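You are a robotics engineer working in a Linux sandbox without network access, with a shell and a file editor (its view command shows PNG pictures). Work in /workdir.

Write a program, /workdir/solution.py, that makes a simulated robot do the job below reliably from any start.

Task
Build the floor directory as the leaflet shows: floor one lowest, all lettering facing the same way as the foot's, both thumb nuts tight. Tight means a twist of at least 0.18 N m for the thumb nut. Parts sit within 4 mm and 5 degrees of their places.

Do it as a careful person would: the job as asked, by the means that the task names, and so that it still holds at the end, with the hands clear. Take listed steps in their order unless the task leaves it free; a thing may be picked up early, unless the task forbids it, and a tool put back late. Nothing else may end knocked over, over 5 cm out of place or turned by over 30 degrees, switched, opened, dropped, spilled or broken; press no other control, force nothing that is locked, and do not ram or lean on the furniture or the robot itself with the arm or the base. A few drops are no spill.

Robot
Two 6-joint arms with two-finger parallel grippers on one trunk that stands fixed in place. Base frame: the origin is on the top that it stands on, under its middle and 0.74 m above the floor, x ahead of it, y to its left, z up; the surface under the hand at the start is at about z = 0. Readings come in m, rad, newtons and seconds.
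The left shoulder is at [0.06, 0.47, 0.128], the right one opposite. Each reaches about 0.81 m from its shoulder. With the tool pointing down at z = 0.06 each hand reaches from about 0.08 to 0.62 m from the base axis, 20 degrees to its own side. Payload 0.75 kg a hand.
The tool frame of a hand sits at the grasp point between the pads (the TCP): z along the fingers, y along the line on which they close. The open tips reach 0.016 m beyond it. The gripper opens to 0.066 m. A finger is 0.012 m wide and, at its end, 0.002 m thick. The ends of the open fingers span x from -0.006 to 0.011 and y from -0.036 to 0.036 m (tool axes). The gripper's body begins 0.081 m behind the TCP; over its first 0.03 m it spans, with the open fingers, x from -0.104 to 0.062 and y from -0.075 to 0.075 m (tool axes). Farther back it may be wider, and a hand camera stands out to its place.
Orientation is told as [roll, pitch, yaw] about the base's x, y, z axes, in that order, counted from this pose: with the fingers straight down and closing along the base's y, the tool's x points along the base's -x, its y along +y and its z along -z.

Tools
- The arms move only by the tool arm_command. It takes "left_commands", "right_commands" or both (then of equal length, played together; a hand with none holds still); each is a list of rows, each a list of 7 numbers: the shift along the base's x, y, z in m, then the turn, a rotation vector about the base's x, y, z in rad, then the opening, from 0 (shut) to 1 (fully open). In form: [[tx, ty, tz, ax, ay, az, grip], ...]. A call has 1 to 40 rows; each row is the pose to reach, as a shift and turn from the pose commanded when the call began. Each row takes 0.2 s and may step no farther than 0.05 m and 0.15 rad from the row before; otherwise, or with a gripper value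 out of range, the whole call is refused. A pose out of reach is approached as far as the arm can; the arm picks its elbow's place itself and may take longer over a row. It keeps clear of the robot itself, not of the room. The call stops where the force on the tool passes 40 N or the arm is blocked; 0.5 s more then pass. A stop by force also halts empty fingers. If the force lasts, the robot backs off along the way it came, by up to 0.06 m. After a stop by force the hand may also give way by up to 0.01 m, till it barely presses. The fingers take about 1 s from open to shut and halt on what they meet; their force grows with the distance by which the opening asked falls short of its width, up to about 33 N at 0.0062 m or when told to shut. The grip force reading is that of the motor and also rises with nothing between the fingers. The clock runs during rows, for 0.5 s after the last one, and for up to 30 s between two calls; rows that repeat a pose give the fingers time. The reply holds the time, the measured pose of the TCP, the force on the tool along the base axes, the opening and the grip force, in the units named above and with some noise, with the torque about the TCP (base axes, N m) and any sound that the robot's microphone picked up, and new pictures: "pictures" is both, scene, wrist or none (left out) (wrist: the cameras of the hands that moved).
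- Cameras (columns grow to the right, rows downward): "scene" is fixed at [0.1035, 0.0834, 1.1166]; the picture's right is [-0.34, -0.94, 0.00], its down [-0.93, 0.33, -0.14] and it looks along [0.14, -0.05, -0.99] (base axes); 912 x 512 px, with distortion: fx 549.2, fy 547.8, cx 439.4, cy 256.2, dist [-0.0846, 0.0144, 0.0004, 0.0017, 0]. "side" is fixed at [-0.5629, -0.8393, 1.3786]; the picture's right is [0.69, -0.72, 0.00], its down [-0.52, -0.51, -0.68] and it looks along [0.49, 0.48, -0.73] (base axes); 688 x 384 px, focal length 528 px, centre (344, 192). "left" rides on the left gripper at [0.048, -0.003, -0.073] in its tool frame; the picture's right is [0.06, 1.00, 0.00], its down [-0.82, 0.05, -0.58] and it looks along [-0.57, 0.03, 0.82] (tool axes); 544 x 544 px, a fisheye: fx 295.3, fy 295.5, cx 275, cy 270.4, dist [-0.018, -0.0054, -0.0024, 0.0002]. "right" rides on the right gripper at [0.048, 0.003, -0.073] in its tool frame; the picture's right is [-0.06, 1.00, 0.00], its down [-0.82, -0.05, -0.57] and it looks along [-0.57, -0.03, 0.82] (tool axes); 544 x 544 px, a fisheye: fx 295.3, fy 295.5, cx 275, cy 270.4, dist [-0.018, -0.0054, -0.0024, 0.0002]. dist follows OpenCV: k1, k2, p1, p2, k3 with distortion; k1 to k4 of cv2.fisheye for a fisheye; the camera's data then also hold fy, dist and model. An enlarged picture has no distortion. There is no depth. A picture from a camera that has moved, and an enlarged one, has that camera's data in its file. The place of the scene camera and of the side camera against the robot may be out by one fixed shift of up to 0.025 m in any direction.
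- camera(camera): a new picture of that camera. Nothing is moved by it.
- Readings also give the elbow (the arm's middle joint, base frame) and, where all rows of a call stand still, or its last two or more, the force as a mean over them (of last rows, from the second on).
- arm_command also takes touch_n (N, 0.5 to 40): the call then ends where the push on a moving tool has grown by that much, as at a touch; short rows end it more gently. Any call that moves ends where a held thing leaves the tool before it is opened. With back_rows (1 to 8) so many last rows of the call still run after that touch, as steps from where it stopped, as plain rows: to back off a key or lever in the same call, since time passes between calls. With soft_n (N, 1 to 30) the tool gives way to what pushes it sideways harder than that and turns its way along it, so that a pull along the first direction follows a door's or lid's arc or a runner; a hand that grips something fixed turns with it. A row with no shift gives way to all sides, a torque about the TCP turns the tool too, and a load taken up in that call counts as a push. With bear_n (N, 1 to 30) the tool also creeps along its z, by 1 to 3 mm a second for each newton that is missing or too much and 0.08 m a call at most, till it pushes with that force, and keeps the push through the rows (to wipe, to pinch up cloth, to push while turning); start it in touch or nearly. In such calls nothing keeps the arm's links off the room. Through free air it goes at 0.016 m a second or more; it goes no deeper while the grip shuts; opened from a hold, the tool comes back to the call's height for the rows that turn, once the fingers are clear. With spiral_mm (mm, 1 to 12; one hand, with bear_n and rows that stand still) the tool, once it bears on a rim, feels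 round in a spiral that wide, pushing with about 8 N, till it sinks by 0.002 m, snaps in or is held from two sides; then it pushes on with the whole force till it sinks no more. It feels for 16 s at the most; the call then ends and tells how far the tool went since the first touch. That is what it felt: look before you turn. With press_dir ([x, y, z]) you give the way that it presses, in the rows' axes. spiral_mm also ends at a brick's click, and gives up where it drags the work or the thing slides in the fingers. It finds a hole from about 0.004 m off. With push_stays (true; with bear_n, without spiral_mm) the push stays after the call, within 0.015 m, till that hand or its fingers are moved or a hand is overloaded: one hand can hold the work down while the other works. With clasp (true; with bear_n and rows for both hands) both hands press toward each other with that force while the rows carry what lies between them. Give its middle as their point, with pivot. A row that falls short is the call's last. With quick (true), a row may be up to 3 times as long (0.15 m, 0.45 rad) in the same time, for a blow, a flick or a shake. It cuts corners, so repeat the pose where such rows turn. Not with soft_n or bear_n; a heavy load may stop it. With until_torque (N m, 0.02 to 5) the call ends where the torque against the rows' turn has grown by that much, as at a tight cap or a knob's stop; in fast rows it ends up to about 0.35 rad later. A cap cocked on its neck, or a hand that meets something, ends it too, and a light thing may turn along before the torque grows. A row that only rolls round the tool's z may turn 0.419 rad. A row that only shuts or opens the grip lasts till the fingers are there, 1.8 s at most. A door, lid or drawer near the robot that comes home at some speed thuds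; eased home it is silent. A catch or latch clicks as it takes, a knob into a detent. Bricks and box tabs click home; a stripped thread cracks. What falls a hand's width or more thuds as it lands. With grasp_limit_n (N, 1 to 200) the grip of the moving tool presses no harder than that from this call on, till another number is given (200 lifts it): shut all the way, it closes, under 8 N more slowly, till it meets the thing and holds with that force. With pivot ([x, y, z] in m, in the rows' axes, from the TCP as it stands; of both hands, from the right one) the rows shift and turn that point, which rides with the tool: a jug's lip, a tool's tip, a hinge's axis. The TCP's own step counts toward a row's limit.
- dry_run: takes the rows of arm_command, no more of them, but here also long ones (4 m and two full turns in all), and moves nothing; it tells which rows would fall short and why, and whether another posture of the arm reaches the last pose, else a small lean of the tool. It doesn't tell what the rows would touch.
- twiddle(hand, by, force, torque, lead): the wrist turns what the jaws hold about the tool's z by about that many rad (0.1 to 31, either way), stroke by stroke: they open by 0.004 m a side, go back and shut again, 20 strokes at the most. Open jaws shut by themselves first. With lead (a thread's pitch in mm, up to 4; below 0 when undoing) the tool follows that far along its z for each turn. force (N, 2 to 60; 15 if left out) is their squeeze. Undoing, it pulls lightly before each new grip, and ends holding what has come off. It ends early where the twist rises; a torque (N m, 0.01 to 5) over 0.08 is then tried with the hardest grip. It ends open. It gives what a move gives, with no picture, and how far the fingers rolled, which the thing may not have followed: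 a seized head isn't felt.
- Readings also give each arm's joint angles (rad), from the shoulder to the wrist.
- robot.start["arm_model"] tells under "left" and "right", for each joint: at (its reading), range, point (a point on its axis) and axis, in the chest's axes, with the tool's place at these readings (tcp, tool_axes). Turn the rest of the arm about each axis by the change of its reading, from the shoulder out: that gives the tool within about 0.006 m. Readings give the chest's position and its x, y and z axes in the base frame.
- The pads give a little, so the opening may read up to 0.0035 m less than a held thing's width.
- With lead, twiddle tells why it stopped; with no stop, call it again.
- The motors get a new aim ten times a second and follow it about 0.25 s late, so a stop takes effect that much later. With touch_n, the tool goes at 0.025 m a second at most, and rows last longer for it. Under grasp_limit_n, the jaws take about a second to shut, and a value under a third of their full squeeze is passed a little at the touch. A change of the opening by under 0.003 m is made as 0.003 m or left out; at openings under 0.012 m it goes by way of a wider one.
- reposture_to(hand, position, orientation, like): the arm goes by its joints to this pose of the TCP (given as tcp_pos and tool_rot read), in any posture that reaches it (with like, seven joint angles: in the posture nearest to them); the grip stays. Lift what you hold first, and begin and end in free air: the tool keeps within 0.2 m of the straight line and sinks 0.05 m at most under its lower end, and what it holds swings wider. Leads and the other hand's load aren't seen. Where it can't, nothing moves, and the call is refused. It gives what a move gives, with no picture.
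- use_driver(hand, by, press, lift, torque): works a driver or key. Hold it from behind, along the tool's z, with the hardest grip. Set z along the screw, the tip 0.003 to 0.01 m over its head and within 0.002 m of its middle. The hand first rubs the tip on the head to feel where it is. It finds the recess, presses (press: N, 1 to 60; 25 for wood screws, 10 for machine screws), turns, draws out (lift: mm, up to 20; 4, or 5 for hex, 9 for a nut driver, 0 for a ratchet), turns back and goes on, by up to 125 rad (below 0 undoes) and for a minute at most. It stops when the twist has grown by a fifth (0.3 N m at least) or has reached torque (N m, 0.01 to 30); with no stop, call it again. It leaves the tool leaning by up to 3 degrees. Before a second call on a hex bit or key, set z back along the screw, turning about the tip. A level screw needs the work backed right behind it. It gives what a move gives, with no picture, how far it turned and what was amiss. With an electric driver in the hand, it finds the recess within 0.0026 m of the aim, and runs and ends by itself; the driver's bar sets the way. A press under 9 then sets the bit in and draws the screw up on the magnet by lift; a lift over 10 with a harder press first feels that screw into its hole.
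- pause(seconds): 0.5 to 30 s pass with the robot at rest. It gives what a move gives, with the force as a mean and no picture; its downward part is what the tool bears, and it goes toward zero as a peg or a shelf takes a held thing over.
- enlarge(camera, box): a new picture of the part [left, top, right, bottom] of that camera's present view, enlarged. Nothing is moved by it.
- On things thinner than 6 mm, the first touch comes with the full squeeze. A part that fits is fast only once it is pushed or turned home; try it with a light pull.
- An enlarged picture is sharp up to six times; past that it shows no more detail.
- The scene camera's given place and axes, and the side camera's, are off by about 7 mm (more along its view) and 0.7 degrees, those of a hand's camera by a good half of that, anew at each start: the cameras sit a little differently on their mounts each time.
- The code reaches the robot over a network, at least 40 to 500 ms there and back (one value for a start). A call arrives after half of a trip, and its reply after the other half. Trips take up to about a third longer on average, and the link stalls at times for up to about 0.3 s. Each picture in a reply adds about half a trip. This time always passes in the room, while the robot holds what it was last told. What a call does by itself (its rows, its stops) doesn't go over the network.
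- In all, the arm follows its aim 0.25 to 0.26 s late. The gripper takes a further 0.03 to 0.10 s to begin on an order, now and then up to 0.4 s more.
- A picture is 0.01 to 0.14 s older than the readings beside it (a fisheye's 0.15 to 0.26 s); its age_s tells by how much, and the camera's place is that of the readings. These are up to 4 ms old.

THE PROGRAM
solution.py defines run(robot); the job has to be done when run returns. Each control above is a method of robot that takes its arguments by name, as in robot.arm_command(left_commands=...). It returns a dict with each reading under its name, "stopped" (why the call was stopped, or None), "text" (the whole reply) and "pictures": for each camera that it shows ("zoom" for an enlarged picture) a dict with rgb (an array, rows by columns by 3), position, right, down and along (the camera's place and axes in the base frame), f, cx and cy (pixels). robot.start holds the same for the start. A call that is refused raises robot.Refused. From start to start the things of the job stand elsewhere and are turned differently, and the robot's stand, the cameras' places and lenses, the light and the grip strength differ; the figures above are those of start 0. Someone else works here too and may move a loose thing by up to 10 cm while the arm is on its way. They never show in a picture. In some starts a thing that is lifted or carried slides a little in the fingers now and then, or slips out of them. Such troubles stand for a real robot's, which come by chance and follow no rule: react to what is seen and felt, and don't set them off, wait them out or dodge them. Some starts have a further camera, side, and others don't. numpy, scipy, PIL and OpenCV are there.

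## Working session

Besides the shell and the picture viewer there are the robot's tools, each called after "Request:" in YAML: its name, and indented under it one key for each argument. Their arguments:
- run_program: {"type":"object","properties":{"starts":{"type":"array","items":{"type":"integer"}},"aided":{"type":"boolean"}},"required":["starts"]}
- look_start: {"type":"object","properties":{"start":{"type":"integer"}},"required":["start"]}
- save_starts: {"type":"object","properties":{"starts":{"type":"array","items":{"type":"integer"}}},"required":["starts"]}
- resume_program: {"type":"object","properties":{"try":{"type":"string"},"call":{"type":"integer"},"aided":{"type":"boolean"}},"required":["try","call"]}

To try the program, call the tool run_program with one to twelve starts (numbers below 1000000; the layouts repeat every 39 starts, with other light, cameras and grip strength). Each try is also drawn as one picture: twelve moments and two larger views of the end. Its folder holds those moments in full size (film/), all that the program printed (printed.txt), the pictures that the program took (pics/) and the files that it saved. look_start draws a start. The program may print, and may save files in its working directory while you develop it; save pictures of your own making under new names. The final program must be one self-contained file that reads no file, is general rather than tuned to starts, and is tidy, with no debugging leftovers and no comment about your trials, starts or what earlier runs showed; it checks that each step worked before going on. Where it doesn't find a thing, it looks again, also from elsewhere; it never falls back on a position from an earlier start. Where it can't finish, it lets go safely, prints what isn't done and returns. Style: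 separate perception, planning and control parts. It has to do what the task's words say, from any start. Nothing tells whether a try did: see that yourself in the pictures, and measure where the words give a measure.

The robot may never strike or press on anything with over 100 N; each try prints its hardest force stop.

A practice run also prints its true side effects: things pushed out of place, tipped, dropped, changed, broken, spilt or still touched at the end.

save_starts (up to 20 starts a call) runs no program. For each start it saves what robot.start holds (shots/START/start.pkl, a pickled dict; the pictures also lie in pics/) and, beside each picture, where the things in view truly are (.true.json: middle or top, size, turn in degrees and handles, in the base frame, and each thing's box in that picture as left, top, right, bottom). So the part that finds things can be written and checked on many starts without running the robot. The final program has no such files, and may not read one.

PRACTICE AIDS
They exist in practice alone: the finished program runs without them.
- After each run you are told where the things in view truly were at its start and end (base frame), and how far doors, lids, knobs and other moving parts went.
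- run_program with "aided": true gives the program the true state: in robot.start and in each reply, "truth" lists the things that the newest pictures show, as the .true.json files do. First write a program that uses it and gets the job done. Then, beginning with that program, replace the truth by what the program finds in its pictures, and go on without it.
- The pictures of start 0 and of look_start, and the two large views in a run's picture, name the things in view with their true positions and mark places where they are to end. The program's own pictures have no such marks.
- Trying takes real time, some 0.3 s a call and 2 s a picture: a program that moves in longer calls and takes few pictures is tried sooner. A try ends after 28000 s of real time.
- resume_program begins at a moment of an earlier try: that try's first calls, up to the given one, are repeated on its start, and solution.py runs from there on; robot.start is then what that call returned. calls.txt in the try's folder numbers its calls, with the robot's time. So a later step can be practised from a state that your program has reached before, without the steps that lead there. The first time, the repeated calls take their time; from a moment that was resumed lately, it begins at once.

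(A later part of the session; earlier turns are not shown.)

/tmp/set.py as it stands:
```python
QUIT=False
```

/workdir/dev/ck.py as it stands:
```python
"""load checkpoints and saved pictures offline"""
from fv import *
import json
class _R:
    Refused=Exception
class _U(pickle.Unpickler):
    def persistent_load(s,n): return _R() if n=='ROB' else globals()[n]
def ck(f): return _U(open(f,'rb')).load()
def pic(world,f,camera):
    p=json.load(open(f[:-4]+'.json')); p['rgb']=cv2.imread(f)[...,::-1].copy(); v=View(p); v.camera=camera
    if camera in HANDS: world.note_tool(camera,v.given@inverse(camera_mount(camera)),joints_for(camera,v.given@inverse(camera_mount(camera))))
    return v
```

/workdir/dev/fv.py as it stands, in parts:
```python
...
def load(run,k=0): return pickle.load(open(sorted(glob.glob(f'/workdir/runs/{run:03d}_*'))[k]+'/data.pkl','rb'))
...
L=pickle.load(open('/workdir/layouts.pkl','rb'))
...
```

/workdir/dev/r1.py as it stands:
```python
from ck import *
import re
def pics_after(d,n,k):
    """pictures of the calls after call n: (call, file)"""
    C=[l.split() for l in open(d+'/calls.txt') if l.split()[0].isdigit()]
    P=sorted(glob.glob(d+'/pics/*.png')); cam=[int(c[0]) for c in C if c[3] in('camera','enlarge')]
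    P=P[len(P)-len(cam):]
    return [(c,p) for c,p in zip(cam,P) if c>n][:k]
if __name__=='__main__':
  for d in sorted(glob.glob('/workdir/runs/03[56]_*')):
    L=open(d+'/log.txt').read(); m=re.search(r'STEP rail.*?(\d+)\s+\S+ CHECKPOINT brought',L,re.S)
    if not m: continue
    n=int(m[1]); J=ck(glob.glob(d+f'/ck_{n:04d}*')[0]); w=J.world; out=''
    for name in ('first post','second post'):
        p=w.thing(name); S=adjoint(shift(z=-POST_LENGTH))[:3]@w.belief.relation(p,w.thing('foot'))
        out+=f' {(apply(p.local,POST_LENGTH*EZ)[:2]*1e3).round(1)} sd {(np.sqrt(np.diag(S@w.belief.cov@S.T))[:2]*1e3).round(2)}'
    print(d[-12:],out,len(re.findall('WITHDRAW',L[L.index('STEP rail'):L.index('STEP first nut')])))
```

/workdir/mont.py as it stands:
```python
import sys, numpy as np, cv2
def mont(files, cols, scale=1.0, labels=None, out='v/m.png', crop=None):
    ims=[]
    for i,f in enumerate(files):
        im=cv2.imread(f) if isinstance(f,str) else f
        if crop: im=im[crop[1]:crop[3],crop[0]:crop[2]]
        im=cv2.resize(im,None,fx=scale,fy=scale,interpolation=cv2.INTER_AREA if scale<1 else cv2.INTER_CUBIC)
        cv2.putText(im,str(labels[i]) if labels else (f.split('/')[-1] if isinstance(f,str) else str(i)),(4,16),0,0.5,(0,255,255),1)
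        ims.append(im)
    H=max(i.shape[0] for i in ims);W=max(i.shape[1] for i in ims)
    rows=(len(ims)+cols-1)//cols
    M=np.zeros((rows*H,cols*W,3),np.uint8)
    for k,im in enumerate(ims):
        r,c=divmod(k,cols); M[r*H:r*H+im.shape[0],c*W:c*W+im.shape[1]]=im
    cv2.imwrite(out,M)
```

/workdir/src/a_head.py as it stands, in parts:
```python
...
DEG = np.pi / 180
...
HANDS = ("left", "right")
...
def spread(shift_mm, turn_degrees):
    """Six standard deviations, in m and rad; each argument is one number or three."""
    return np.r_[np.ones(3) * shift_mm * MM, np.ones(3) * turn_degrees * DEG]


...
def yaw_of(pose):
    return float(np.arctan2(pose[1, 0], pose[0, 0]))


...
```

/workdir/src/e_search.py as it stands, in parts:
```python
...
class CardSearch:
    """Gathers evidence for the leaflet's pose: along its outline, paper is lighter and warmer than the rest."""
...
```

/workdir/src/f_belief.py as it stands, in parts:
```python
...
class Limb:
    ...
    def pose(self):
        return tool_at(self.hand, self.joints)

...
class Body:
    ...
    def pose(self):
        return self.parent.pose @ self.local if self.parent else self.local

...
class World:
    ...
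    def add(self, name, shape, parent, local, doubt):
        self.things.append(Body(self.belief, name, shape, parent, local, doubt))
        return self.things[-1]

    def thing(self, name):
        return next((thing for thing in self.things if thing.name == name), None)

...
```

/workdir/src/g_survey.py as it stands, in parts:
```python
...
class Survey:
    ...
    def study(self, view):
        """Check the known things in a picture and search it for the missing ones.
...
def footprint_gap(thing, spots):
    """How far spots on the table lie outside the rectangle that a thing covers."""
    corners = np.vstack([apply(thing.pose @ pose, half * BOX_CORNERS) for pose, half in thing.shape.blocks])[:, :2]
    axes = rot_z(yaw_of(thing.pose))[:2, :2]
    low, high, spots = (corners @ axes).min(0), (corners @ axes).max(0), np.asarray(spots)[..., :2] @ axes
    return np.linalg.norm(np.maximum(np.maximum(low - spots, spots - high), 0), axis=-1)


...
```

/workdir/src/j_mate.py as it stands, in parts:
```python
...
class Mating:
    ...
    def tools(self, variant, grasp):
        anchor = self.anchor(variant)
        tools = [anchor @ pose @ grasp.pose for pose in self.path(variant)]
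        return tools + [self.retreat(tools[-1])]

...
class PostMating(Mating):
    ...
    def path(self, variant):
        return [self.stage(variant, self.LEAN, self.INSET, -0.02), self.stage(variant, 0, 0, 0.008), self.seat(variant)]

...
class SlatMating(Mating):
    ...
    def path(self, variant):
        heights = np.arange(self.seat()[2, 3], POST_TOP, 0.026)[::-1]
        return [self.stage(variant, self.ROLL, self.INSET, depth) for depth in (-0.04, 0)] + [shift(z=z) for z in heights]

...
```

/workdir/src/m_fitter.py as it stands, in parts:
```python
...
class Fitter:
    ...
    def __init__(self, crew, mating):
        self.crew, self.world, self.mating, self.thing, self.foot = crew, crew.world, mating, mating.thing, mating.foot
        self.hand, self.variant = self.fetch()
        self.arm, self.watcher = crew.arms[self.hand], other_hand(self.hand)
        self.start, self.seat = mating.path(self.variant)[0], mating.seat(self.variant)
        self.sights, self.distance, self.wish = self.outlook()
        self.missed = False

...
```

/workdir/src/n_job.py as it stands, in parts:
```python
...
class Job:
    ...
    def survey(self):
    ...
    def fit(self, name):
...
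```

```bash
cd /workdir; cat dev/hooks.py; cat b.sh build.sh; ls dev
```

```text
# ---- development hooks (not part of the final program) ----
import pickle,time,glob,io,os,sys,traceback
_SH={n:v for n,v in list(globals().items()) if isinstance(v,Shape)}
_G=globals(); _T0=time.time(); _LOG=open('log.txt','w',buffering=1); np.set_printoptions(precision=1,suppress=True,linewidth=220)
class _Rob:
    def __init__(s,r,n=0): s.r=r; s.start=r.start; s.Refused=r.Refused; s.n=n; s.t=r.start['time_s']; s.last=r.start; s.truth=None
    def __getattr__(s,n):
        def f(**k):
            if STOPAT and s.n>=STOPAT: raise RuntimeError('STOPAT')
            try: r=getattr(s.r,n)(**k)
            except s.Refused as e: s.n+=1; log('REFUSED',n,e); raise
            s.n+=1; s.t=r.get('time_s',s.t); s.last=r
            if r.get('truth'): s.truth=r['truth']
            if r.get('stopped') or n=='twiddle': log('STOP' if r.get('stopped') else 'CALL',n,r.get('stopped'),r['text'][:300].replace('\n',' | ') if n!='arm_command' else '')
            for l in r['text'].split('\n'):
                if n in('arm_command','pause','reposture_to') and (VERBOSE or not l.startswith(('time_s','left_','right_','chest')) and 'joints allow' not in l): log('TEXT',l[:250])
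            return r
        return f
def log(*a): print(f'{ROB.n:4d} {ROB.t:6.1f}',*a,file=_LOG)
class _P(pickle.Pickler):
    def persistent_id(s,o):
        if isinstance(o,_Rob): return 'ROB'
        if isinstance(o,Shape):
            for n,v in _SH.items():
                if v is o: return n
        if isinstance(o,type) and _G.get(o.__name__) is o and o.__module__==Shape.__module__: return o.__name__
class _U(pickle.Unpickler):
    def persistent_load(s,n): return ROB if n=='ROB' else _G[n]
def _vstate(s): return {k:v for k,v in s.__dict__.items() if k not in ('tone','logs')}
View.__getstate__=_vstate
def checkpoint(tag):
    for a in JOB.crew.arms.values(): a.reply={k:v for k,v in a.reply.items() if k!='pictures'}
    JOB.crew.views={k:v for k,v in JOB.crew.views.items() if 0}; tr=JOB.__dict__.pop('troubles')
    c=JOB.crew.survey.card; JOB.crew.survey.card=None if 'survey' in JOB.done else c
    _P(open(f'ck_{ROB.n:04d}_{ROB.t:.1f}.pkl','wb')).dump(JOB); JOB.crew.survey.card=c; JOB.troubles=tr; log('CHECKPOINT',tag,f'real {time.time()-_T0:.0f}')
def _canvas(view): return (255*(view.rgb[...,::-1]/255)**.75).astype(np.uint8)
def _dots(im,px,color):
    for u in px: cv2.circle(im,(int(u[0]*16),int(u[1]*16)),11,color,-1,cv2.LINE_AA,4)
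_fit=Eyes.fit
def _fit2(s,view,body,*a,**k):
    f=_fit(s,view,body,*a,**k)
    if not hasattr(view,'im'): view.im=_canvas(view); view.n=ROB.n
    if f.count: _dots(view.im,Fit.outline(view,f.shape,f.pose,f.hidden,7)[1],(0,255,0) if f.match>.6 else (0,0,255))
    cv2.imwrite(f'o_{view.n:04d}.jpg',view.im,[1,88]); m=f.root@f.x
    log(f'  fit {view.camera:5s} {body.name:11s} n={f.count:3d} m={f.match:.2f} |x|={norm(f.x):.1f}',m[:3]*1e3,m[3:]/DEG)
    return f
Eyes.fit=_fit2
def _wrap(cls,name,before=None,after=None):
    old=getattr(cls,name)
    def f(s,*a,**k):
        if before: before(s,*a,**k)
        r=old(s,*a,**k)
        if after: after(s,r,*a,**k)
        return r
    setattr(cls,name,f)
def _gs(g): return f'pad{apply(g.pose,PAD)*1e3} z{g.pose[:3,2].round(2).tolist()} x{g.pose[:3,0].round(1).tolist()}'
def _place(T): return f'{T[:3,3]*1e3} {turn_vector(T)/DEG}'
def _force(a): return np.array(a.reply.get(a.hand+'_ft_force',(0,0,0)))
_wrap(Crew,'close_on',lambda s,h,t,g,**k:log('CLOSE_ON',h,t.name,_gs(g)),lambda s,r,h,t,g,**k:log(' held',_gs(s.held(h)),'gap',round(s.arms[h].limb.gap*1e3,1)))
_wrap(Crew,'travel',None,lambda s,r,h,q,*a,**k:log(' travel',h,s.arms[h].tool.pose[:3,3]*1e3,'err',difference(tool_at(h,q),s.arms[h].tool.pose)[:3]*1e3))
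_wrap(Crew,'bring',None,lambda s,r,*a:(log('BROUGHT',r),checkpoint('brought')))
_wrap(Fitter,'measure',None,lambda s,r,*a,**k:log(' measured',_place(s.place()),'sd',(lambda J:np.sqrt(np.diag(J@s.world.belief.cov@J.T)))(s.world.belief.relation(s.thing,s.foot))*1e3,s.world.load(s.hand) and _gs(s.crew.held(s.hand))))
_wrap(Fitter,'hover',None,lambda s,r,p,pts,*a,**k:log(' hover',r,(apply(s.place(),pts)-apply(p,pts)).ravel()*1e3,'F',_force(s.arm)))
def _slid(s,r,*p,**k):
    d=difference(s.place(),p[-1]); log(' slide',d[:3]*1e3,d[3:]/DEG,'F',_force(s.arm))
    if PEEK: peek(s)
    if SNAP and s.thing.shape is not POST: s.crew.eyes.robot.enlarge(camera=s.watcher,box=s.crew.eyes._box(s.watcher,apply(s.foot.pose,(s.sights[:,None]+.02*BOX_CORNERS).reshape(-1,3))) or [40,40,500,500])
_wrap(Fitter,'slide',None,_slid)
_steps=Job.steps
def _steps2(s):
    for name,step in _steps(s):
        if name in s.done: continue
        log('STEP',name); yield name,step
        checkpoint('after '+name); 0
        if name==UNTIL: return
Job.steps=_steps2
def peek(s):
    global log
    w=s.world; saved=pickle.loads(pickle.dumps([w.belief.cov]+[getattr(m,'local',getattr(m,'offset',None)) for m in w.belief.members])); L=log; log=lambda *a:None
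    s.thing.loosen(spread(1,1.5)); l0=s.thing.local.copy(); s.crew.look(s.watcher,s.targets()+[s.thing],apply(s.foot.pose,boxes(s.sights,.03))); log=L
    if s.thing.shape is POST: c=POST_HALF*s.variant[1]; d=(apply(inverse(s.seat)@s.place(),c)-c-(0,0,.028))*1e3*(*-s.variant[1][:2],1)
    else: d=_place(s.place())
    log('   PEEK',d,'inhand',difference(s.thing.local,l0)[3:]/DEG)
    w.belief.cov=saved[0]
    for m,v in zip(w.belief.members,saved[1:]): setattr(m,'local' if hasattr(m,'local') else 'offset',v)
_wrap(Belief,'worst',None,lambda s,r,b,o,p:log('  worst',o.name,r*1e3))
def _rolled(a,r,ang,step,**k): ang>0 and log(f' roll {ang:.2f} q6 {a.limb.read[5]:.3f} lag {joints_for(a.hand,a.aim,a.limb.read)[5]-a.limb.read[5]:.3f} twist {a.twist():.2f} gap {a.limb.gap*1e3:.1f}',apply(a.tool.pose,NutFitter.GRIP)*1e3,[(x['centre'],x['yaw']) for x in ROB.truth or [] if x['name']=='thumb nut' and x['centre'][2]>.1])
_wrap(Arm,'roll',None,_rolled)
_wrap(NutFitter,'take_hold',None,lambda s,r,*a:log(' hold',apply(inverse(s.arm.tool.pose)@s.thing.pose,.0105*EZ)*1e3,f'height {s.height()*1e3:.1f} tilt {180-lean_of(s.arm.tool.pose)/DEG:.1f} force {a[2]}',apply(s.arm.tool.pose,s.GRIP)*1e3))
_wrap(Eyes,'catch_up',None,lambda s,r,v,b:log('  CATCHUP',b.name,r))
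_wrap(Fitter,'withdraw',lambda s:(log('WITHDRAW'),print('retry',s.thing.name,end='; ')))
_LAST=['']
def _tinit(s,m):
    if 'nowhere' in m and QUIT: raise RuntimeError(m)
    Exception.__init__(s,m); _LAST[0]=m; log('TROUBLE',m,[f.name for f in traceback.extract_stack()[-9:-1] if f.name not in ('f','__init__')])
Trouble.__init__=_tinit
_wrap(Recovery,'clear_up',lambda s,d,p:(log('RECOVER',[t.name for t in d]),print('; recover',_LAST[0][:50],ROB.n,end=' '),checkpoint('trouble')),lambda s,r,*a:log('RECOVERED'))
_wrap(Survey,'relocate',None,lambda s,r,v,t,reach:log(' RELOCATE',v.camera,t.name,r,_place(t.pose)))
_wrap(Survey,'orient',None,lambda s,r,v,t:r and log(' REORIENT',t.name))
_wrap(Survey,'notches',None,lambda s,r,v,p,e:log(' NOTCHES',v.camera,p.name,r,'ray',unit(_mid(p)-s.world.cameras[v.camera].pose[:3,3]).round(2).tolist()))
_wrap(Crew,'find_groove',None,lambda s,r,p:log(' GROOVE',p.name,p.pose[:3,0].round(2).tolist(),round(yaw_of(p.pose)/DEG),_truth(_mid(p))))
_wrap(Survey,'slots_off',None,lambda s,r,v,t:r[1,3] and log(' SLOTS_OFF',r[1,3]))
_wrap(Survey,'lose',lambda s,t,o:log(' LOSE',t.name,o*1e3))
def _truth(p): return [(x['name'],(np.array(x['centre'])*1e3).round().tolist(),(np.array(x['size'])*1e3).round().tolist(),x.get('yaw')) for x in ROB.truth or [] if 'centre' in x and norm(np.array(x['centre'])-p)<.035]
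def _mid(t): return apply(t.pose,middle_of(t.shape))
def _added(s,r,v):
    c=s.clues[-1][1]; cv2.imwrite(f'h_{ROB.n:04d}.png',np.uint8(np.clip(90+90*c,0,255))[::-1,::-1]); log('  clues',v.camera,len(s.clues[-1][2]))
    _P(open(f'hv_{ROB.n:04d}.pkl','wb')).dump((s.world,s.thing,v))
_wrap(Hunt,"add",None,_added); START=int((os.path.basename(os.getcwd())+"_start0").split("_")[1][5:])
_wrap(Hunt,'add_close_up',None,lambda s,r,v:_P(open(f'hc_{ROB.n:04d}.pkl','wb')).dump((s.world,s.thing,v)))
_wrap(Hunt,'likeliest_axis',None,lambda s,r:log('  AXIS',r and (r[0]*1e3,r[1].round(2).tolist(),s.scores(r[0][None],r[1][None]).round(2).tolist())))
_wrap(Hunt,'fits_from',None,lambda s,r,p:log('  fit roll',[(f.count,round(f.match,2)) for f in r[0]],round(sum(f.score-.4*f.count for f in r[0])),apply(r[1],middle_of(s.shape))*1e3,r[1][2,:3].round(2).tolist()))
_wrap(Recovery,'track_down',None,lambda s,r,h:(log(' TRACKED',r,h.thing.name,_mid(h.thing)*1e3,'up',h.thing.pose[2,:3].round(2).tolist(),'yaw',round(yaw_of(h.thing.pose)/DEG),_truth(_mid(h.thing))),print('+' if r else '-',end=' ')))
_wrap(Transfer,'drag',None,lambda s,r:(log(' DRAG',r and (r[0],(s.thing.pose@r[1])[:3,2].round(2).tolist(),r[2]*1e3)),print('drag' if r else 'nodrag',end=' ')))
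_wrap(Recovery,'is_there',None,lambda s,r,t:(log(' IS_THERE',r,t.name,t.parent.name,_place(t.local),_truth(_mid(t))),r and print('on',t.parent.name,end=' ')))
DROPS={}; _send=Arm.send; _ROWS=[0]
def _send2(s,aims,*a,**k):
    t=s.world.load(s.hand); plan=t and DROPS.get(t.name)
    if not plan or k or s.opening>0: return _send(s,aims,*a,**k)
    if _ROWS[0]+len(aims)<plan[0]: _ROWS[0]+=len(aims); return _send(s,aims,*a,**k)
    n=max(plan.pop(0)-_ROWS[0],1); _ROWS[0]=0; _send(s,aims[:n])
    log('DROP',t.name,_mid(t)*1e3); print('DROP',t.name,end=' '); s.opening=s.limb.gap+.008
    with contextlib.suppress(Stopped): _send(s,(aims[n:]+aims[-1:]*2)[:2])
    with contextlib.suppress(Stopped): _send(s,[s.aim]*4)
    s.opening=s.limb.gap; _W=JOB.crew.widths; _W[s.hand]=-1
    raise Stopped('dropped')
Arm.send=_send2
def drops(seed,names=PARTS,most=60,each=1):
    r=np.random.default_rng(seed+int(os.path.basename(os.getcwd()).split('_')[1][5:]))
    return {n:r.integers(3,most,each).tolist() for n in names}
_wrap(Fitter,'off',None,lambda s,r,*a:log(' off',r.ravel()*1e3))
_ink=ink
def ink(w,v,t,T,p):
    r=_ink(w,v,t,T,p); _INK.append(r*1e3); return r
_INK=[]; _lw=lettered_way
def lettered_way(w,v,t):
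    _INK.clear(); r=_lw(w,v,t); log('  ink',t.name,' '.join('-' if x!=x else f'{x:.0f}' for x in _INK)); return r
_wrap(Job,'look_over',None,lambda s,r:(log(' LEAN',s.world.thing('rail').local[:3,3]*1e3,[t.name for t in r],_truth(_mid(s.world.thing('rail')))),print(f"lean {s.world.thing('rail').local[1,3]*1e3:.1f}",end=' ')))
_wrap(Job,'last_look',None,lambda s,r:[log(' FINAL',t.name,_place(t.local)) for t in s.world.riders(s.world.thing('foot'))[1:]])
_wrap(Arm,'follow',None,lambda s,r,p,*a,**k:LEADS and log('  follow',s.hand,'err',difference(tool_at(s.hand,p[-1]),s.tool.pose)[:3]*1e3,'q',np.round(p[-1],2).tolist(),'dq',(p[-1]-s.limb.joints)*1e3,'aim-read',(joints_for(s.hand,s.aim,s.limb.read)-s.limb.read)*1e3,'side',s.side,'bias',s.bias.ravel()*1e3))
QUIT=True; VERBOSE=False; LEADS=False; STOPAT=None
SNAP=False; UNTIL=None; PEEK=False
def run(robot):
    global ROB,JOB
    ROB=_Rob(robot); t=robot.start['time_s']
    if t>0:
        start=os.path.basename(os.getcwd()).split('_')[1]
        F=sorted(glob.glob(f'/workdir/runs/*_{start}*/ck_*.pkl'),key=lambda f:(round(abs(float(f.split('_')[-1][:-4])-t),1),[-ord(c) for c in f]))
        ROB.n=int(F[0].split('_')[-2]); JOB=_U(open(F[0],'rb')).load(); log('RESUMED',F[0],t)
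    else: JOB=Job(ROB)
    c=JOB.crew; c.survey.__dict__.pop('astray',None); JOB.troubles=(Trouble,ROB.Refused,np.linalg.LinAlgError)
    for o,k,v in ((c,'views',{}),(c,'shunned',[]),(c,'homes',{})): o.__dict__.setdefault(k,v)
    try: JOB.work()
    except Exception as e:
        log(traceback.format_exc()); print('FAILED',repr(e))
        if not isinstance(e,RuntimeError): JOB.give_up()
    print('done',JOB.done[-1:],ROB.n,round(ROB.t)); log('END',f'real {time.time()-_T0:.0f}')
#!/bin/bash
# b.sh 'python settings': development build with hooks
echo "$1" > /tmp/set.py; ./build.sh dev/hooks.py /tmp/set.py
#!/bin/bash
# build.sh [extra files]: solution.py = src + extras
cat src/*.py "$@" > solution.py && python3 -m py_compile solution.py
base.py
c1.py
ck.py
dims.py
ed.py
f1.py
f2.py
f3.py
f4.py
f5.py
fv.py
g1.py
h1.py
h2.py
h3.py
hooks.py
l1.py
lay.py
m1.py
m2.py
m3.py
m4.py
m5.py
m6.py
m7.py
m8.py
mo.py
n1.py
p1.py
p2.py
p3.py
plot.py
r1.py
r2.py
r3.py
r4.py
s1.py
s2.py
s3.py
s4.py
s5.py
sc.py
sc2.py
t1.py
view.py
```

```bash
cd /workdir; cat dev/fv.py | head -20; cat > dev/q1.py <<'E'
from ck import *
import json
# leaflet estimate against truth, over recent runs
for d in sorted(glob.glob('/workdir/runs/03[356]_*')):
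    s=int(d.split('start')[1]); F=sorted(glob.glob(d+'/ck_00*'))
    if len(F)<3: continue
    J=ck(F[1]); w=J.world; l=w.thing('leaflet')
    T=json.load(open(glob.glob(f'/workdir/shots/{s%39}/pics/*scene*.true.json')[0]))
    T=T if isinstance(T,list) else T.get('things',T)
    t=[x for x in T if 'leaflet' in x['name'] or 'card' in x['name']]
    r=[x for x in T if 'rail' in x['name']]
    print(s, l and (l.pose[:2,3]*1e3).round(), l and round(yaw_of(l.pose)/DEG), [(x.get('centre'),x.get('yaw')) for x in t], 'rail',(w.thing('rail').pose[:2,3]*1e3).round(), [(np.array(x['centre'][:2])*1e3).round() for x in r], l and round(float(footprint_gap(l,w.thing('rail').pose[:3,3]))*1e3))
E
cd dev; python3 q1.py
```

```text
import sys,glob,pickle,os,time
sys.path[:0]=['/workdir','/workdir/dev']
from mont import mont
def load(run,k=0): return pickle.load(open(sorted(glob.glob(f'/workdir/runs/{run:03d}_*'))[k]+'/data.pkl','rb'))
for f in sorted(glob.glob('/workdir/src/*.py')): exec(compile(open(f).read(),f,'exec'))
np.set_printoptions(precision=4,suppress=True,linewidth=170)
L=pickle.load(open('/workdir/layouts.pkl','rb'))
def canvas(view,scale=1,gamma=0.8):
    im=(255*(view.rgb[...,::-1]/255)**gamma).astype(np.uint8); return cv2.resize(im,None,fx=scale,fy=scale,interpolation=cv2.INTER_CUBIC)
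def dots(im,px,scale,color,r=12):
    for u in (px+.5)*scale-.5: cv2.circle(im,(int(u[0]*16),int(u[1]*16)),r,color,-1,cv2.LINE_AA,4)
def overlay(world,view,scale=1):
    im=canvas(view,scale); back=inverse(world.cameras[view.camera].pose)
    for t in world.things:
        dots(im,Fit.outline(view,t.shape,back@t.pose,world.screen(view.camera,[t]),5)[1],scale,(0,255,0))
    return im
108 [ 625. -165.] -89 [] rail [ 484. -408.] [array([ 484., -409.])] 50
111 [ 585. -140.] -90 [([0.568, -0.139, 0.133], -92.0)] rail [ 341. -414.] [array([ 344., -413.])] 153
113 [ 660. -130.] -90 [] rail [ 472. -393.] [array([ 460., -392.])] 97
195 [660.  20.] -93 [] rail [228. -96.] [array([224., -96.])] 324
196 [590. -10.] -90 [([0.579, -0.015, 0.133], -91.0)] rail [ 405. -211.] [array([ 403., -215.])] 83
198 [ 620. -105.] -93 [] rail [ 402. -363.] [array([ 412., -360.])] 114
197 [ 640. -140.] -94 [] rail [ 434. -308.] [array([ 430., -309.])] 90
199 [630. 120.] -87 [] rail [ 442. -288.] [array([ 444., -285.])] 209
200 [560. -50.] -84 [([0.559, -0.045, 0.133], -85.0)] rail [ 437. -401.] [array([ 438., -404.])] 132
201 [ 670. -110.] -90 [] rail [ 487. -308.] [array([ 483., -308.])] 82
202 [660.  60.] -90 [] rail [ 188. -350.] [array([ 195., -349.])] 417
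203 [580.  50.] -93 [([0.581, 0.062, 0.133], -91.0)] rail [ 445. -288.] [array([ 448., -284.])] 128
204 [630. -30.] -84 [] rail [ 318. -341.] [array([ 318., -346.])] 248
205 [600.  90.] -90 [([0.584, 0.08, 0.133], -92.0)] rail [ 434. -147.] [array([ 431., -147.])] 67
203 [580.  50.] -93 [([0.581, 0.062, 0.133], -91.0)] rail [ 445. -288.] [array([ 448., -284.])] 128
206 [610.  25.] -93 [] rail [413. -39.] [array([415., -36.])] 91
207 [610.  35.] -94 [] rail [ 416. -318.] [array([ 418., -317.])] 162
208 [670.  40.] -90 [] rail [562.  88.] [array([ 258., -399.])] 6
209 [640.  60.] -87 [] rail [ 426. -249.] [array([ 431., -250.])] 151
211 [630. -70.] -96 [([0.638, -0.053, 0.133], -96.0)] rail [ 438. -247.] [array([ 446., -242.])] 71
212 [580.  10.] -84 [] rail [  33. -239.] [array([  35., -238.])] 469
213 [ 580. -160.] -102 [([0.555, -0.16, 0.133], -106.0)] rail [ 445. -235.] [array([ 463., -496.])] 15
```

```bash
cd /workdir/dev; cat > q2.py <<'E'
from ck import *
import json
print(type(L), (L[0] if not isinstance(L,dict) else list(L.items())[0]).__repr__()[:600])
for s in range(39):
    t=[x for f in glob.glob(f'/workdir/shots/{s}/pics/*.true.json') for x in (lambda T:T if isinstance(T,list) else T.get('things',T))(json.load(open(f))) if 'leaflet' in x['name'] or 'card' in x['name']]
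    if t: print(s,t[0]['name'],t[0].get('centre'),t[0].get('size'),t[0].get('yaw'))
E
python3 q2.py; grep -n "LEAFLET\|CARD_" ../src/*.py | cut -c1-170
```

```text
<class 'dict'> (0, [{'name': 'grooved post', 'centre': [0.367, -0.211, 0.123], 'size': [0.02, 0.02, 0.233], 'yaw': -166.0, 'tilt': 0, 'foot_top_z': [0.006, 0.24], 'box': [-45, 183, -6, 222]}, {'name': 'grooved post', 'centre': [0.384, -0.279, 0.123], 'size': [0.02, 0.02, 0.233], 'yaw': -76.0, 'tilt': 0, 'foot_top_z': [0.006, 0.24]}, {'name': 'top rail', 'centre': [0.224, -0.096, 0.01], 'size': [0.252, 0.026, 0.02], 'yaw': -97.0, 'tilt': 0, 'foot_top_z': [0.0, 0.02], 'box': [-33, 48, 92, 155]}, {'name': 'floor slat', 'centre': [0.334, 0.388, 0.019], 'size': [0.208, 0.006, 0.026], 'yaw': -80.0, 'tilt': 0, 'foo
1 leaflet [0.579, -0.015, 0.133] [0.42, 0.193, 0.265] -91.0
5 leaflet [0.559, -0.045, 0.133] [0.42, 0.193, 0.265] -85.0
8 leaflet [0.581, 0.062, 0.133] [0.42, 0.193, 0.265] -91.0
10 leaflet [0.584, 0.08, 0.133] [0.42, 0.193, 0.265] -92.0
15 leaflet [0.513, -0.047, 0.133] [0.42, 0.193, 0.265] -93.0
16 leaflet [0.638, -0.053, 0.133] [0.42, 0.193, 0.265] -96.0
18 leaflet [0.555, -0.16, 0.133] [0.42, 0.193, 0.265] -106.0
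19 leaflet [0.603, -0.022, 0.133] [0.42, 0.193, 0.265] -87.0
22 leaflet [0.601, 0.029, 0.133] [0.42, 0.193, 0.265] -85.0
24 leaflet [0.573, -0.006, 0.133] [0.42, 0.193, 0.265] -90.0
26 leaflet [0.569, 0.081, 0.133] [0.42, 0.193, 0.265] -97.0
27 leaflet [0.659, -0.029, 0.133] [0.42, 0.193, 0.265] -88.0
29 leaflet [0.576, 0.056, 0.133] [0.42, 0.193, 0.265] -94.0
31 leaflet [0.592, 0.059, 0.133] [0.42, 0.193, 0.265] -87.0
33 leaflet [0.568, -0.139, 0.133] [0.42, 0.193, 0.265] -92.0
37 leaflet [0.588, -0.078, 0.133] [0.42, 0.193, 0.265] -90.0
38 leaflet [0.626, -0.095, 0.133] [0.42, 0.193, 0.265] -93.0
../src/d_parts.py:15:CARD_HALF, CARD_DEPTH, CARD_RIDGE = 0.21, 0.0965, np.array([0, 0.0375, 0.265])
../src/d_parts.py:89:    half, front, ridge, back = CARD_HALF, np.array([0, -CARD_DEPTH, 0]), CARD_RIDGE, np.array([0, CARD_DEPTH, 0])
../src/d_parts.py:107:LEAFLET = leaflet_shape()
../src/e_search.py:117:        points, directions, _ = LEAFLET.edges_from(np.zeros(3))
../src/e_search.py:118:        inward = np.cross(np.cross(EX, unit(CARD_RIDGE + CARD_DEPTH * EY)), directions[20::64])
../src/g_survey.py:76:            leaflet = self.world.thing("leaflet") or self.world.add("leaflet", LEAFLET, None, np.eye(4), np.zeros(6))
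../src/g_survey.py:143:        things = [thing for thing in self.world.standing() if thing.shape is not LEAFLET and thing not in self.astray()]
../src/gh_hunt.py:8:          LEAFLET: list(HUES) + ["dark"]}
```

```bash
cd /workdir/dev; cat > q3.py <<'E'
from r1 import *
import json,sys
def truth(s,name): return [x for x in L[s%39] if name in x['name']]
def replay(d,each=None,n=5):
    F=sorted(glob.glob(d+'/ck_00*')); J=ck(F[0]); n0=int(F[0].split('_')[-2]); n1=int(F[1].split('_')[-2]); w=J.world
    J.crew.survey.card=CardSearch(); J.crew.survey.__init__(w,J.crew.eyes)
    for c,f in pics_after(d,n0,n1-n0):
        if c>n1: break
        cam=f.split('_')[-1][:-4]; v=pic(w,f,cam); v.n=c
        J.crew.survey.study(v)
        if each: each(J,v)
    return J
RUNS=[d for d in sorted(glob.glob('/workdir/runs/03[356]_*')) if len(glob.glob(d+'/ck_00*'))>2]
if __name__=='__main__':
  for d in RUNS[int(sys.argv[1])::2]:
    s=int(d.split('start')[1]); t=truth(s,'leaflet'); out=[]
    def each(J,v):
        w=J.world; l=w.thing('leaflet')
        if not l: out.append('none'); return
        f=J.crew.eyes.fit(v,l,doubt=spread((14,14,1),(.3,.3,3)))
        P=w.cameras[v.camera].pose@f.pose
        out.append(f"{v.camera[0]} {(l.pose[:2,3]*1e3).round()}>{(P[:2,3]*1e3).round()} {yaw_of(P)/DEG:.0f} n{f.count} m{f.match:.2f}")
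    replay(d,each); print(s,[(x['centre'][:2],x['yaw']) for x in t],*out,sep='\n   ',flush=True)
E
(timeout 560 python3 q3.py 0 > /tmp/q3a.txt 2>&1 &) ; timeout 560 python3 q3.py 1 > /tmp/q3b.txt 2>&1; sleep 5; cat /tmp/q3a.txt /tmp/q3b.txt | tr -d '\n' | sed 's/\([0-9]\{3\}\)   \[\((\|\]\)/\n\1 [\2/g; s/   / | /g; s/\. / /g; s/\.\]/]/g' | cut -c1-330
```

```text
108 [] | l [ 625 -175]>[ 620 -168] -91 n86 m0.85 | l [ 620 -170]>[ 636 -154] -87 n72 m0.97 | r [ 630 -180]>[ 630 -157] -89 n78 m0.94 | r [ 625 -165]>[ 655 -150] -87 n112 m0.80 | s [ 625 -165]>[ 630 -159] -87 n121 m0.90
113 [] | l [ 664 -134]>[ 661 -131] -91 n76 m0.92 | l [ 660 -130]>[ 666 -121] -89 n92 m0.98 | r [ 660 -125]>[ 667 -121] -90 n90 m0.97 | r [ 660 -130]>[ 665 -125] -90 n140 m0.84 | s [ 660 -130]>[ 661 -126] -90 n85 m1.00
196 [([0.579, -0.015], -91.0)] | l [580 -10]>[576  -8] -90 n117 m0.87 | l [590 | 0]>[599 | 9] -88 n112 m0.92 | r [590 -10]>[583 -10] -90 n113 m0.94 | r [590 -10]>[586 -10] -90 n123 m0.84 | s [590 -10]>[601  -8] -90 n156 m0.90
197 [] | l [ 650 -155]>[ 636 -143] -95 n90 m0.90 | l [ 643 -150]>[ 648 -134] -94 n94 m0.99 | r [ 640 -143]>[ 649 -138] -94 n76 m0.96 | r [ 640 -140]>[ 648 -139] -94 n143 m0.97 | s [ 640 -140]>[ 661 -138] -94 n126 m0.90
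200 [([0.559, -0.045], -85.0)] | l [560 -45]>[559 -46] -84 n102 m0.82 | l [560 -50]>[558 -44] -84 n108 m0.94 | r [560 -50]>[558 -45] -85 n118 m0.92 | r [560 -50]>[561 -40] -85 n128 m0.84 | s [560 -50]>[573 -37] -84 n102 m0.80
202 [] | l [670  70]>[668  76] -87 n84 m0.81 | l [670  67]>[655  60] -89 n130 m0.98 | r [670  67]>[655  60] -90 n78 m0.95 | r [665  60]>[653  49] -90 n110 m0.84 | s [665  60]>[648  52] -90 n86 m1.00
204 [] | l [633 -30]>[630 -26] -84 n89 m0.79 | l [630 -30]>[626 -27] -84 n120 m0.97 | r [630 -30]>[631 -18] -83 n89 m0.90 | r [630 -30]>[623 -27] -85 n122 m0.84 | s [630 -30]>[618 -28] -85 n95 m0.86
203 [([0.581, 0.062], -91.0)] | l [590  40]>[585  42] -93 n113 m0.81 | l [590  40]>[579  50] -92 n121 m0.88 | r [580  50]>[582  56] -91 n101 m0.89 | r [580  50]>[599  58] -93 n98 m0.94 | s [580  50]>[595  59] -91 n121 m0.84
207 [] | l [603  33]>[601  34] -95 n112 m0.91 | l [607  37]>[606  41] -94 n128 m0.98 | r [610  40]>[604  32] -95 n101 m0.89 | r [610  40]>[604  29] -95 n118 m0.83 | s [610  40]>[615  31] -95 n130 m0.93
209 [] | l [650  60]>[648  64] -88 n103 m0.71 | l [650  60]>[640  65] -88 n135 m0.89 | r [640  60]>[636  54] -88 n81 m0.94 | r [640  60]>[635  49] -89 n95 m0.83 | s [640  60]>[644  52] -88 n105 m0.93
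111 [([0.568, -0.139], -92.0)] | l [ 590 -125]>[ 594 -119] -88 n90 m0.81 | l [ 595 -115]>[ 590 -125] -89 n81 m0.94 | r [ 590 -120]>[ 574 -142] -92 n110 m0.95 | r [ 585 -140]>[ 572 -144] -92 n158 m0.82 | s [ 585 -140]>[ 587 -139] -92 n114 m0.79
195 [] | l [667  10]>[661  15] -94 n82 m0.74 | l [667  17]>[661  24] -92 n127 m0.91 | r [660  20]>[661  26] -92 n82 m0.91 | r [660  20]>[681  30] -93 n110 m0.91 | s [660  20]>[659  26] -92 n111 m0.93
198 [] | l [ 626 -124]>[ 616 -114] -93 n81 m0.91 | l [ 630 -110]>[ 626 -101] -91 n90 m0.96 | r [ 620 -105]>[ 618 -107] -92 n84 m0.95 | r [ 620 -105]>[ 617 -109] -92 n144 m0.95 | s [ 620 -105]>[ 631 -104] -92 n111 m0.77
199 [] | l [633 113]>[631 117] -89 n97 m0.85 | l [630 120]>[631 128] -87 n143 m0.83 | r [630 120]>[630 120] -88 n85 m0.89 | r [630 120]>[631 112] -89 n88 m0.85 | s [630 120]>[640 115] -88 n130 m0.95
201 [] | l [ 674 -118]>[ 698 -146] -88 n67 m0.87 | l [ 677 -117]>[ 670 -109] -91 n95 m0.99 | r [ 678 -115]>[ 675 -102] -91 n85 m0.95 | r [ 670 -110]>[ 671 -107] -91 n127 m0.80 | s [ 670 -110]>[ 681 -108] -92 n120 m0.94
203 [([0.581, 0.062], -91.0)] | l [590  40]>[586  42] -93 n113 m0.81 | l [590  40]>[580  50] -91 n122 m0.87 | r [580  50]>[583  57] -91 n100 m0.92 | r [580  50]>[599  58] -93 n97 m0.95 | s [580  50]>[596  60] -91 n121 m0.85
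205 [([0.584, 0.08], -92.0)] | l [593 110]>[593 109] -88 n96 m0.94 | l [590 100]>[592  90] -91 n146 m0.96 | r [600  90]>[592  84] -92 n90 m0.93 | r [600  90]>[592  80] -92 n90 m0.83 | s [600  90]>[597  82] -89 n105 m0.86
206 [] | l [605  30]>[603  30] -94 n115 m0.93 | l [605  30]>[606  25] -94 n135 m0.93 | r [605  30]>[601  19] -94 n99 m0.89 | r [610  25]>[602  16] -96 n104 m0.99 | s [610  25]>[601  22] -94 n104 m1.00
208 [] | l [675  70]>[675  72] -86 n88 m0.83 | l [675  62]>[665  48] -89 n128 m0.98 | r [670  40]>[661  34] -90 n64 m0.91 | r [670  40]>[696  40] -90 n109 m0.83 | s [670  40]>[672  25] -92 n98 m0.87
211 [([0.638, -0.053], -96.0)] | l [ 712 -162]>[ 698 -150] -93 n70 m0.49 | l [640 -80]>[624 -76] -96 n91 m0.97 | r [635 -75]>[629 -64] -96 n105 m0.90 | r [630 -70]>[633 -61] -96 n134 m0.96 | s [630 -70]>[645 -58] -95 n127 m0.90
213 [([0.555, -0.16], -106.0)] | l [ 598 -160]>[ 604 -180] -97 n88 m0.86 | l [ 600 -170]>[ 590 -176] -102 n79 m0.92 | r [ 600 -170]>[ 580 -168] -102 n77 m0.82 | r [ 580 -160]>[ 561 -164] -106 n138 m0.80 | s [ 580 -160]>[ 573 -168] -106 n126 m0.94
```

```bash
cd /workdir/dev; cat > q4.py <<'E'
from q3 import *
os.makedirs('/tmp/sv',exist_ok=True)
for d in RUNS[int(sys.argv[1])::2]:
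    s=int(d.split('start')[1]); out=[]
    def each(J,v):
        w=J.world; cam=w.cameras[v.camera].pose
        c=CardSearch(); c.add(v,cam)
        out.append(dict(cam=v.camera,n=v.n,pose=cam,votes=c.votes,read=v.camera in HANDS and w.limbs[v.camera].read.copy(),view=v))
    J=replay(d,each); w=J.world
    for o in out:
        v=o.pop('view')
        if o['cam'] in HANDS: w.limbs[o['cam']].read=o['read']; w.tools[o['cam']].local=np.eye(4)
        c=CardSearch(); c.add(v,w.cameras[o['cam']].pose); o['late']=c.votes
    pickle.dump(out,open(f'/tmp/sv/{s}.pkl','wb'))
E
(timeout 570 python3 q4.py 0 > /tmp/q3a.txt 2>&1 &) ; timeout 570 python3 q4.py 1 > /tmp/q3b.txt 2>&1; sleep 5; cat /tmp/q3a.txt /tmp/q3b.txt; ls /tmp/sv
```

```text
108.pkl
111.pkl
113.pkl
195.pkl
196.pkl
197.pkl
198.pkl
199.pkl
200.pkl
201.pkl
202.pkl
203.pkl
204.pkl
205.pkl
206.pkl
207.pkl
208.pkl
209.pkl
211.pkl
```

```bash
cd /workdir/dev; sleep 40; cat > q5.py <<'E'
from ck import *
c=CardSearch()
def best(v): c.votes=v; b=c.best(); return 'none' if b is None else f'{b[0,3]*1e3:.0f},{b[1,3]*1e3:5.0f},{yaw_of(b)/DEG:4.0f}'
for f in sorted(glob.glob('/tmp/sv/*.pkl')):
    s=int(os.path.basename(f)[:-4]); O=pickle.load(open(f,'rb')); t=[x for x in L[s%39] if 'leaflet' in x['name']]
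    H=[o for o in O if o['cam']!='scene']
    def fade(O,k):
        v=0
        for o in O: v=v*k+o['votes']
        return v
    print(s,'T',f"{t[0]['centre'][0]*1e3:.0f},{t[0]['centre'][1]*1e3:5.0f},{t[0]['yaw']:4.0f}" if t else ' '*14,'| now',best(fade(H,1)),'| fade',best(fade(H,.6)),'| f+scene',best(fade(O,.6)),'| late',best(sum(o['late'] for o in H)),'| late+s',best(sum(o['late'] for o in O)),'| scene',best(O[-1]['late']))
E
python3 q5.py
```

```text
108 T                | now 630, -160, -90 | fade 630, -155, -91 | f+scene 630, -160, -90 | late 630, -160, -90 | late+s 630, -160, -90 | scene 630, -160, -90
111 T 568, -139, -92 | now 585, -140, -90 | fade 580, -140, -93 | f+scene 580, -140, -91 | late 573, -140, -91 | late+s 580, -140, -90 | scene 575, -140, -90
113 T                | now 660, -120, -90 | fade 663, -123, -90 | f+scene 660, -125, -90 | late 670, -130, -90 | late+s 670, -130, -90 | scene 660, -125, -90
195 T                | now 660,   23, -92 | fade 660,   25, -91 | f+scene 660,   25, -91 | late 660,   30, -93 | late+s 660,   25, -91 | scene 660,   25, -91
196 T 579,  -15, -91 | now 590,  -10, -90 | fade 590,  -10, -90 | f+scene 590,  -10, -90 | late 590,  -10, -90 | late+s 590,  -10, -90 | scene 590,  -10, -90
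197 T                | now 650, -140, -94 | fade 650, -140, -94 | f+scene 650, -140, -96 | late 650, -140, -93 | late+s 650, -140, -93 | scene 655, -140, -96
198 T                | now 620, -110, -93 | fade 620, -110, -93 | f+scene 620, -110, -90 | late 620, -110, -90 | late+s 620, -110, -90 | scene 620, -110, -90
199 T                | now 635,  120, -87 | fade 640,  120, -87 | f+scene 635,  120, -89 | late 630,  110, -87 | late+s 630,  110, -87 | scene 635,  115, -89
200 T 559,  -45, -85 | now 560,  -40, -84 | fade 560,  -40, -84 | f+scene 560,  -40, -84 | late 565,  -40, -84 | late+s 565,  -40, -84 | scene 570,  -40, -86
201 T                | now 670, -110, -90 | fade 670, -110, -90 | f+scene 675, -110, -90 | late 670, -110, -90 | late+s 670, -110, -90 | scene 680, -110, -91
202 T                | now 660,   60, -90 | fade 660,   60, -90 | f+scene 650,   50, -90 | late 650,   50, -90 | late+s 650,   50, -90 | scene 650,   50, -89
203 T 581,   62, -91 | now 580,   50, -93 | fade 580,   50, -93 | f+scene 590,   60, -90 | late 585,   60, -90 | late+s 590,   60, -90 | scene 590,   60, -90
204 T                | now 630,  -20, -84 | fade 630,  -20, -84 | f+scene 625,  -25, -84 | late 620,  -30, -84 | late+s 620,  -30, -84 | scene 620,  -30, -86
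205 T 584,   80, -92 | now 600,   90, -91 | fade 595,   85, -93 | f+scene 590,   80, -93 | late 595,   80, -93 | late+s 590,   80, -91 | scene 590,   80, -91
206 T                | now 610,   20, -93 | fade 607,   20, -95 | f+scene 600,   20, -96 | late 605,   20, -94 | late+s 600,   20, -94 | scene 600,   20, -94
207 T                | now 610,   33, -95 | fade 605,   30, -96 | f+scene 610,   30, -94 | late 607,   30, -95 | late+s 610,   30, -94 | scene 610,   30, -94
208 T                | now 670,   40, -90 | fade 670,   40, -90 | f+scene 660,   30, -90 | late 660,   25, -91 | late+s 660,   20, -90 | scene 670,   20, -93
209 T                | now 650,   60, -87 | fade 645,   60, -87 | f+scene 640,   60, -87 | late 630,   50, -87 | late+s 630,   50, -87 | scene 633,   50, -89
211 T 638,  -53, -96 | now 630,  -70, -96 | fade 630,  -70, -96 | f+scene 640,  -60, -96 | late 637,  -60, -95 | late+s 640,  -60, -96 | scene 640,  -60, -96
```

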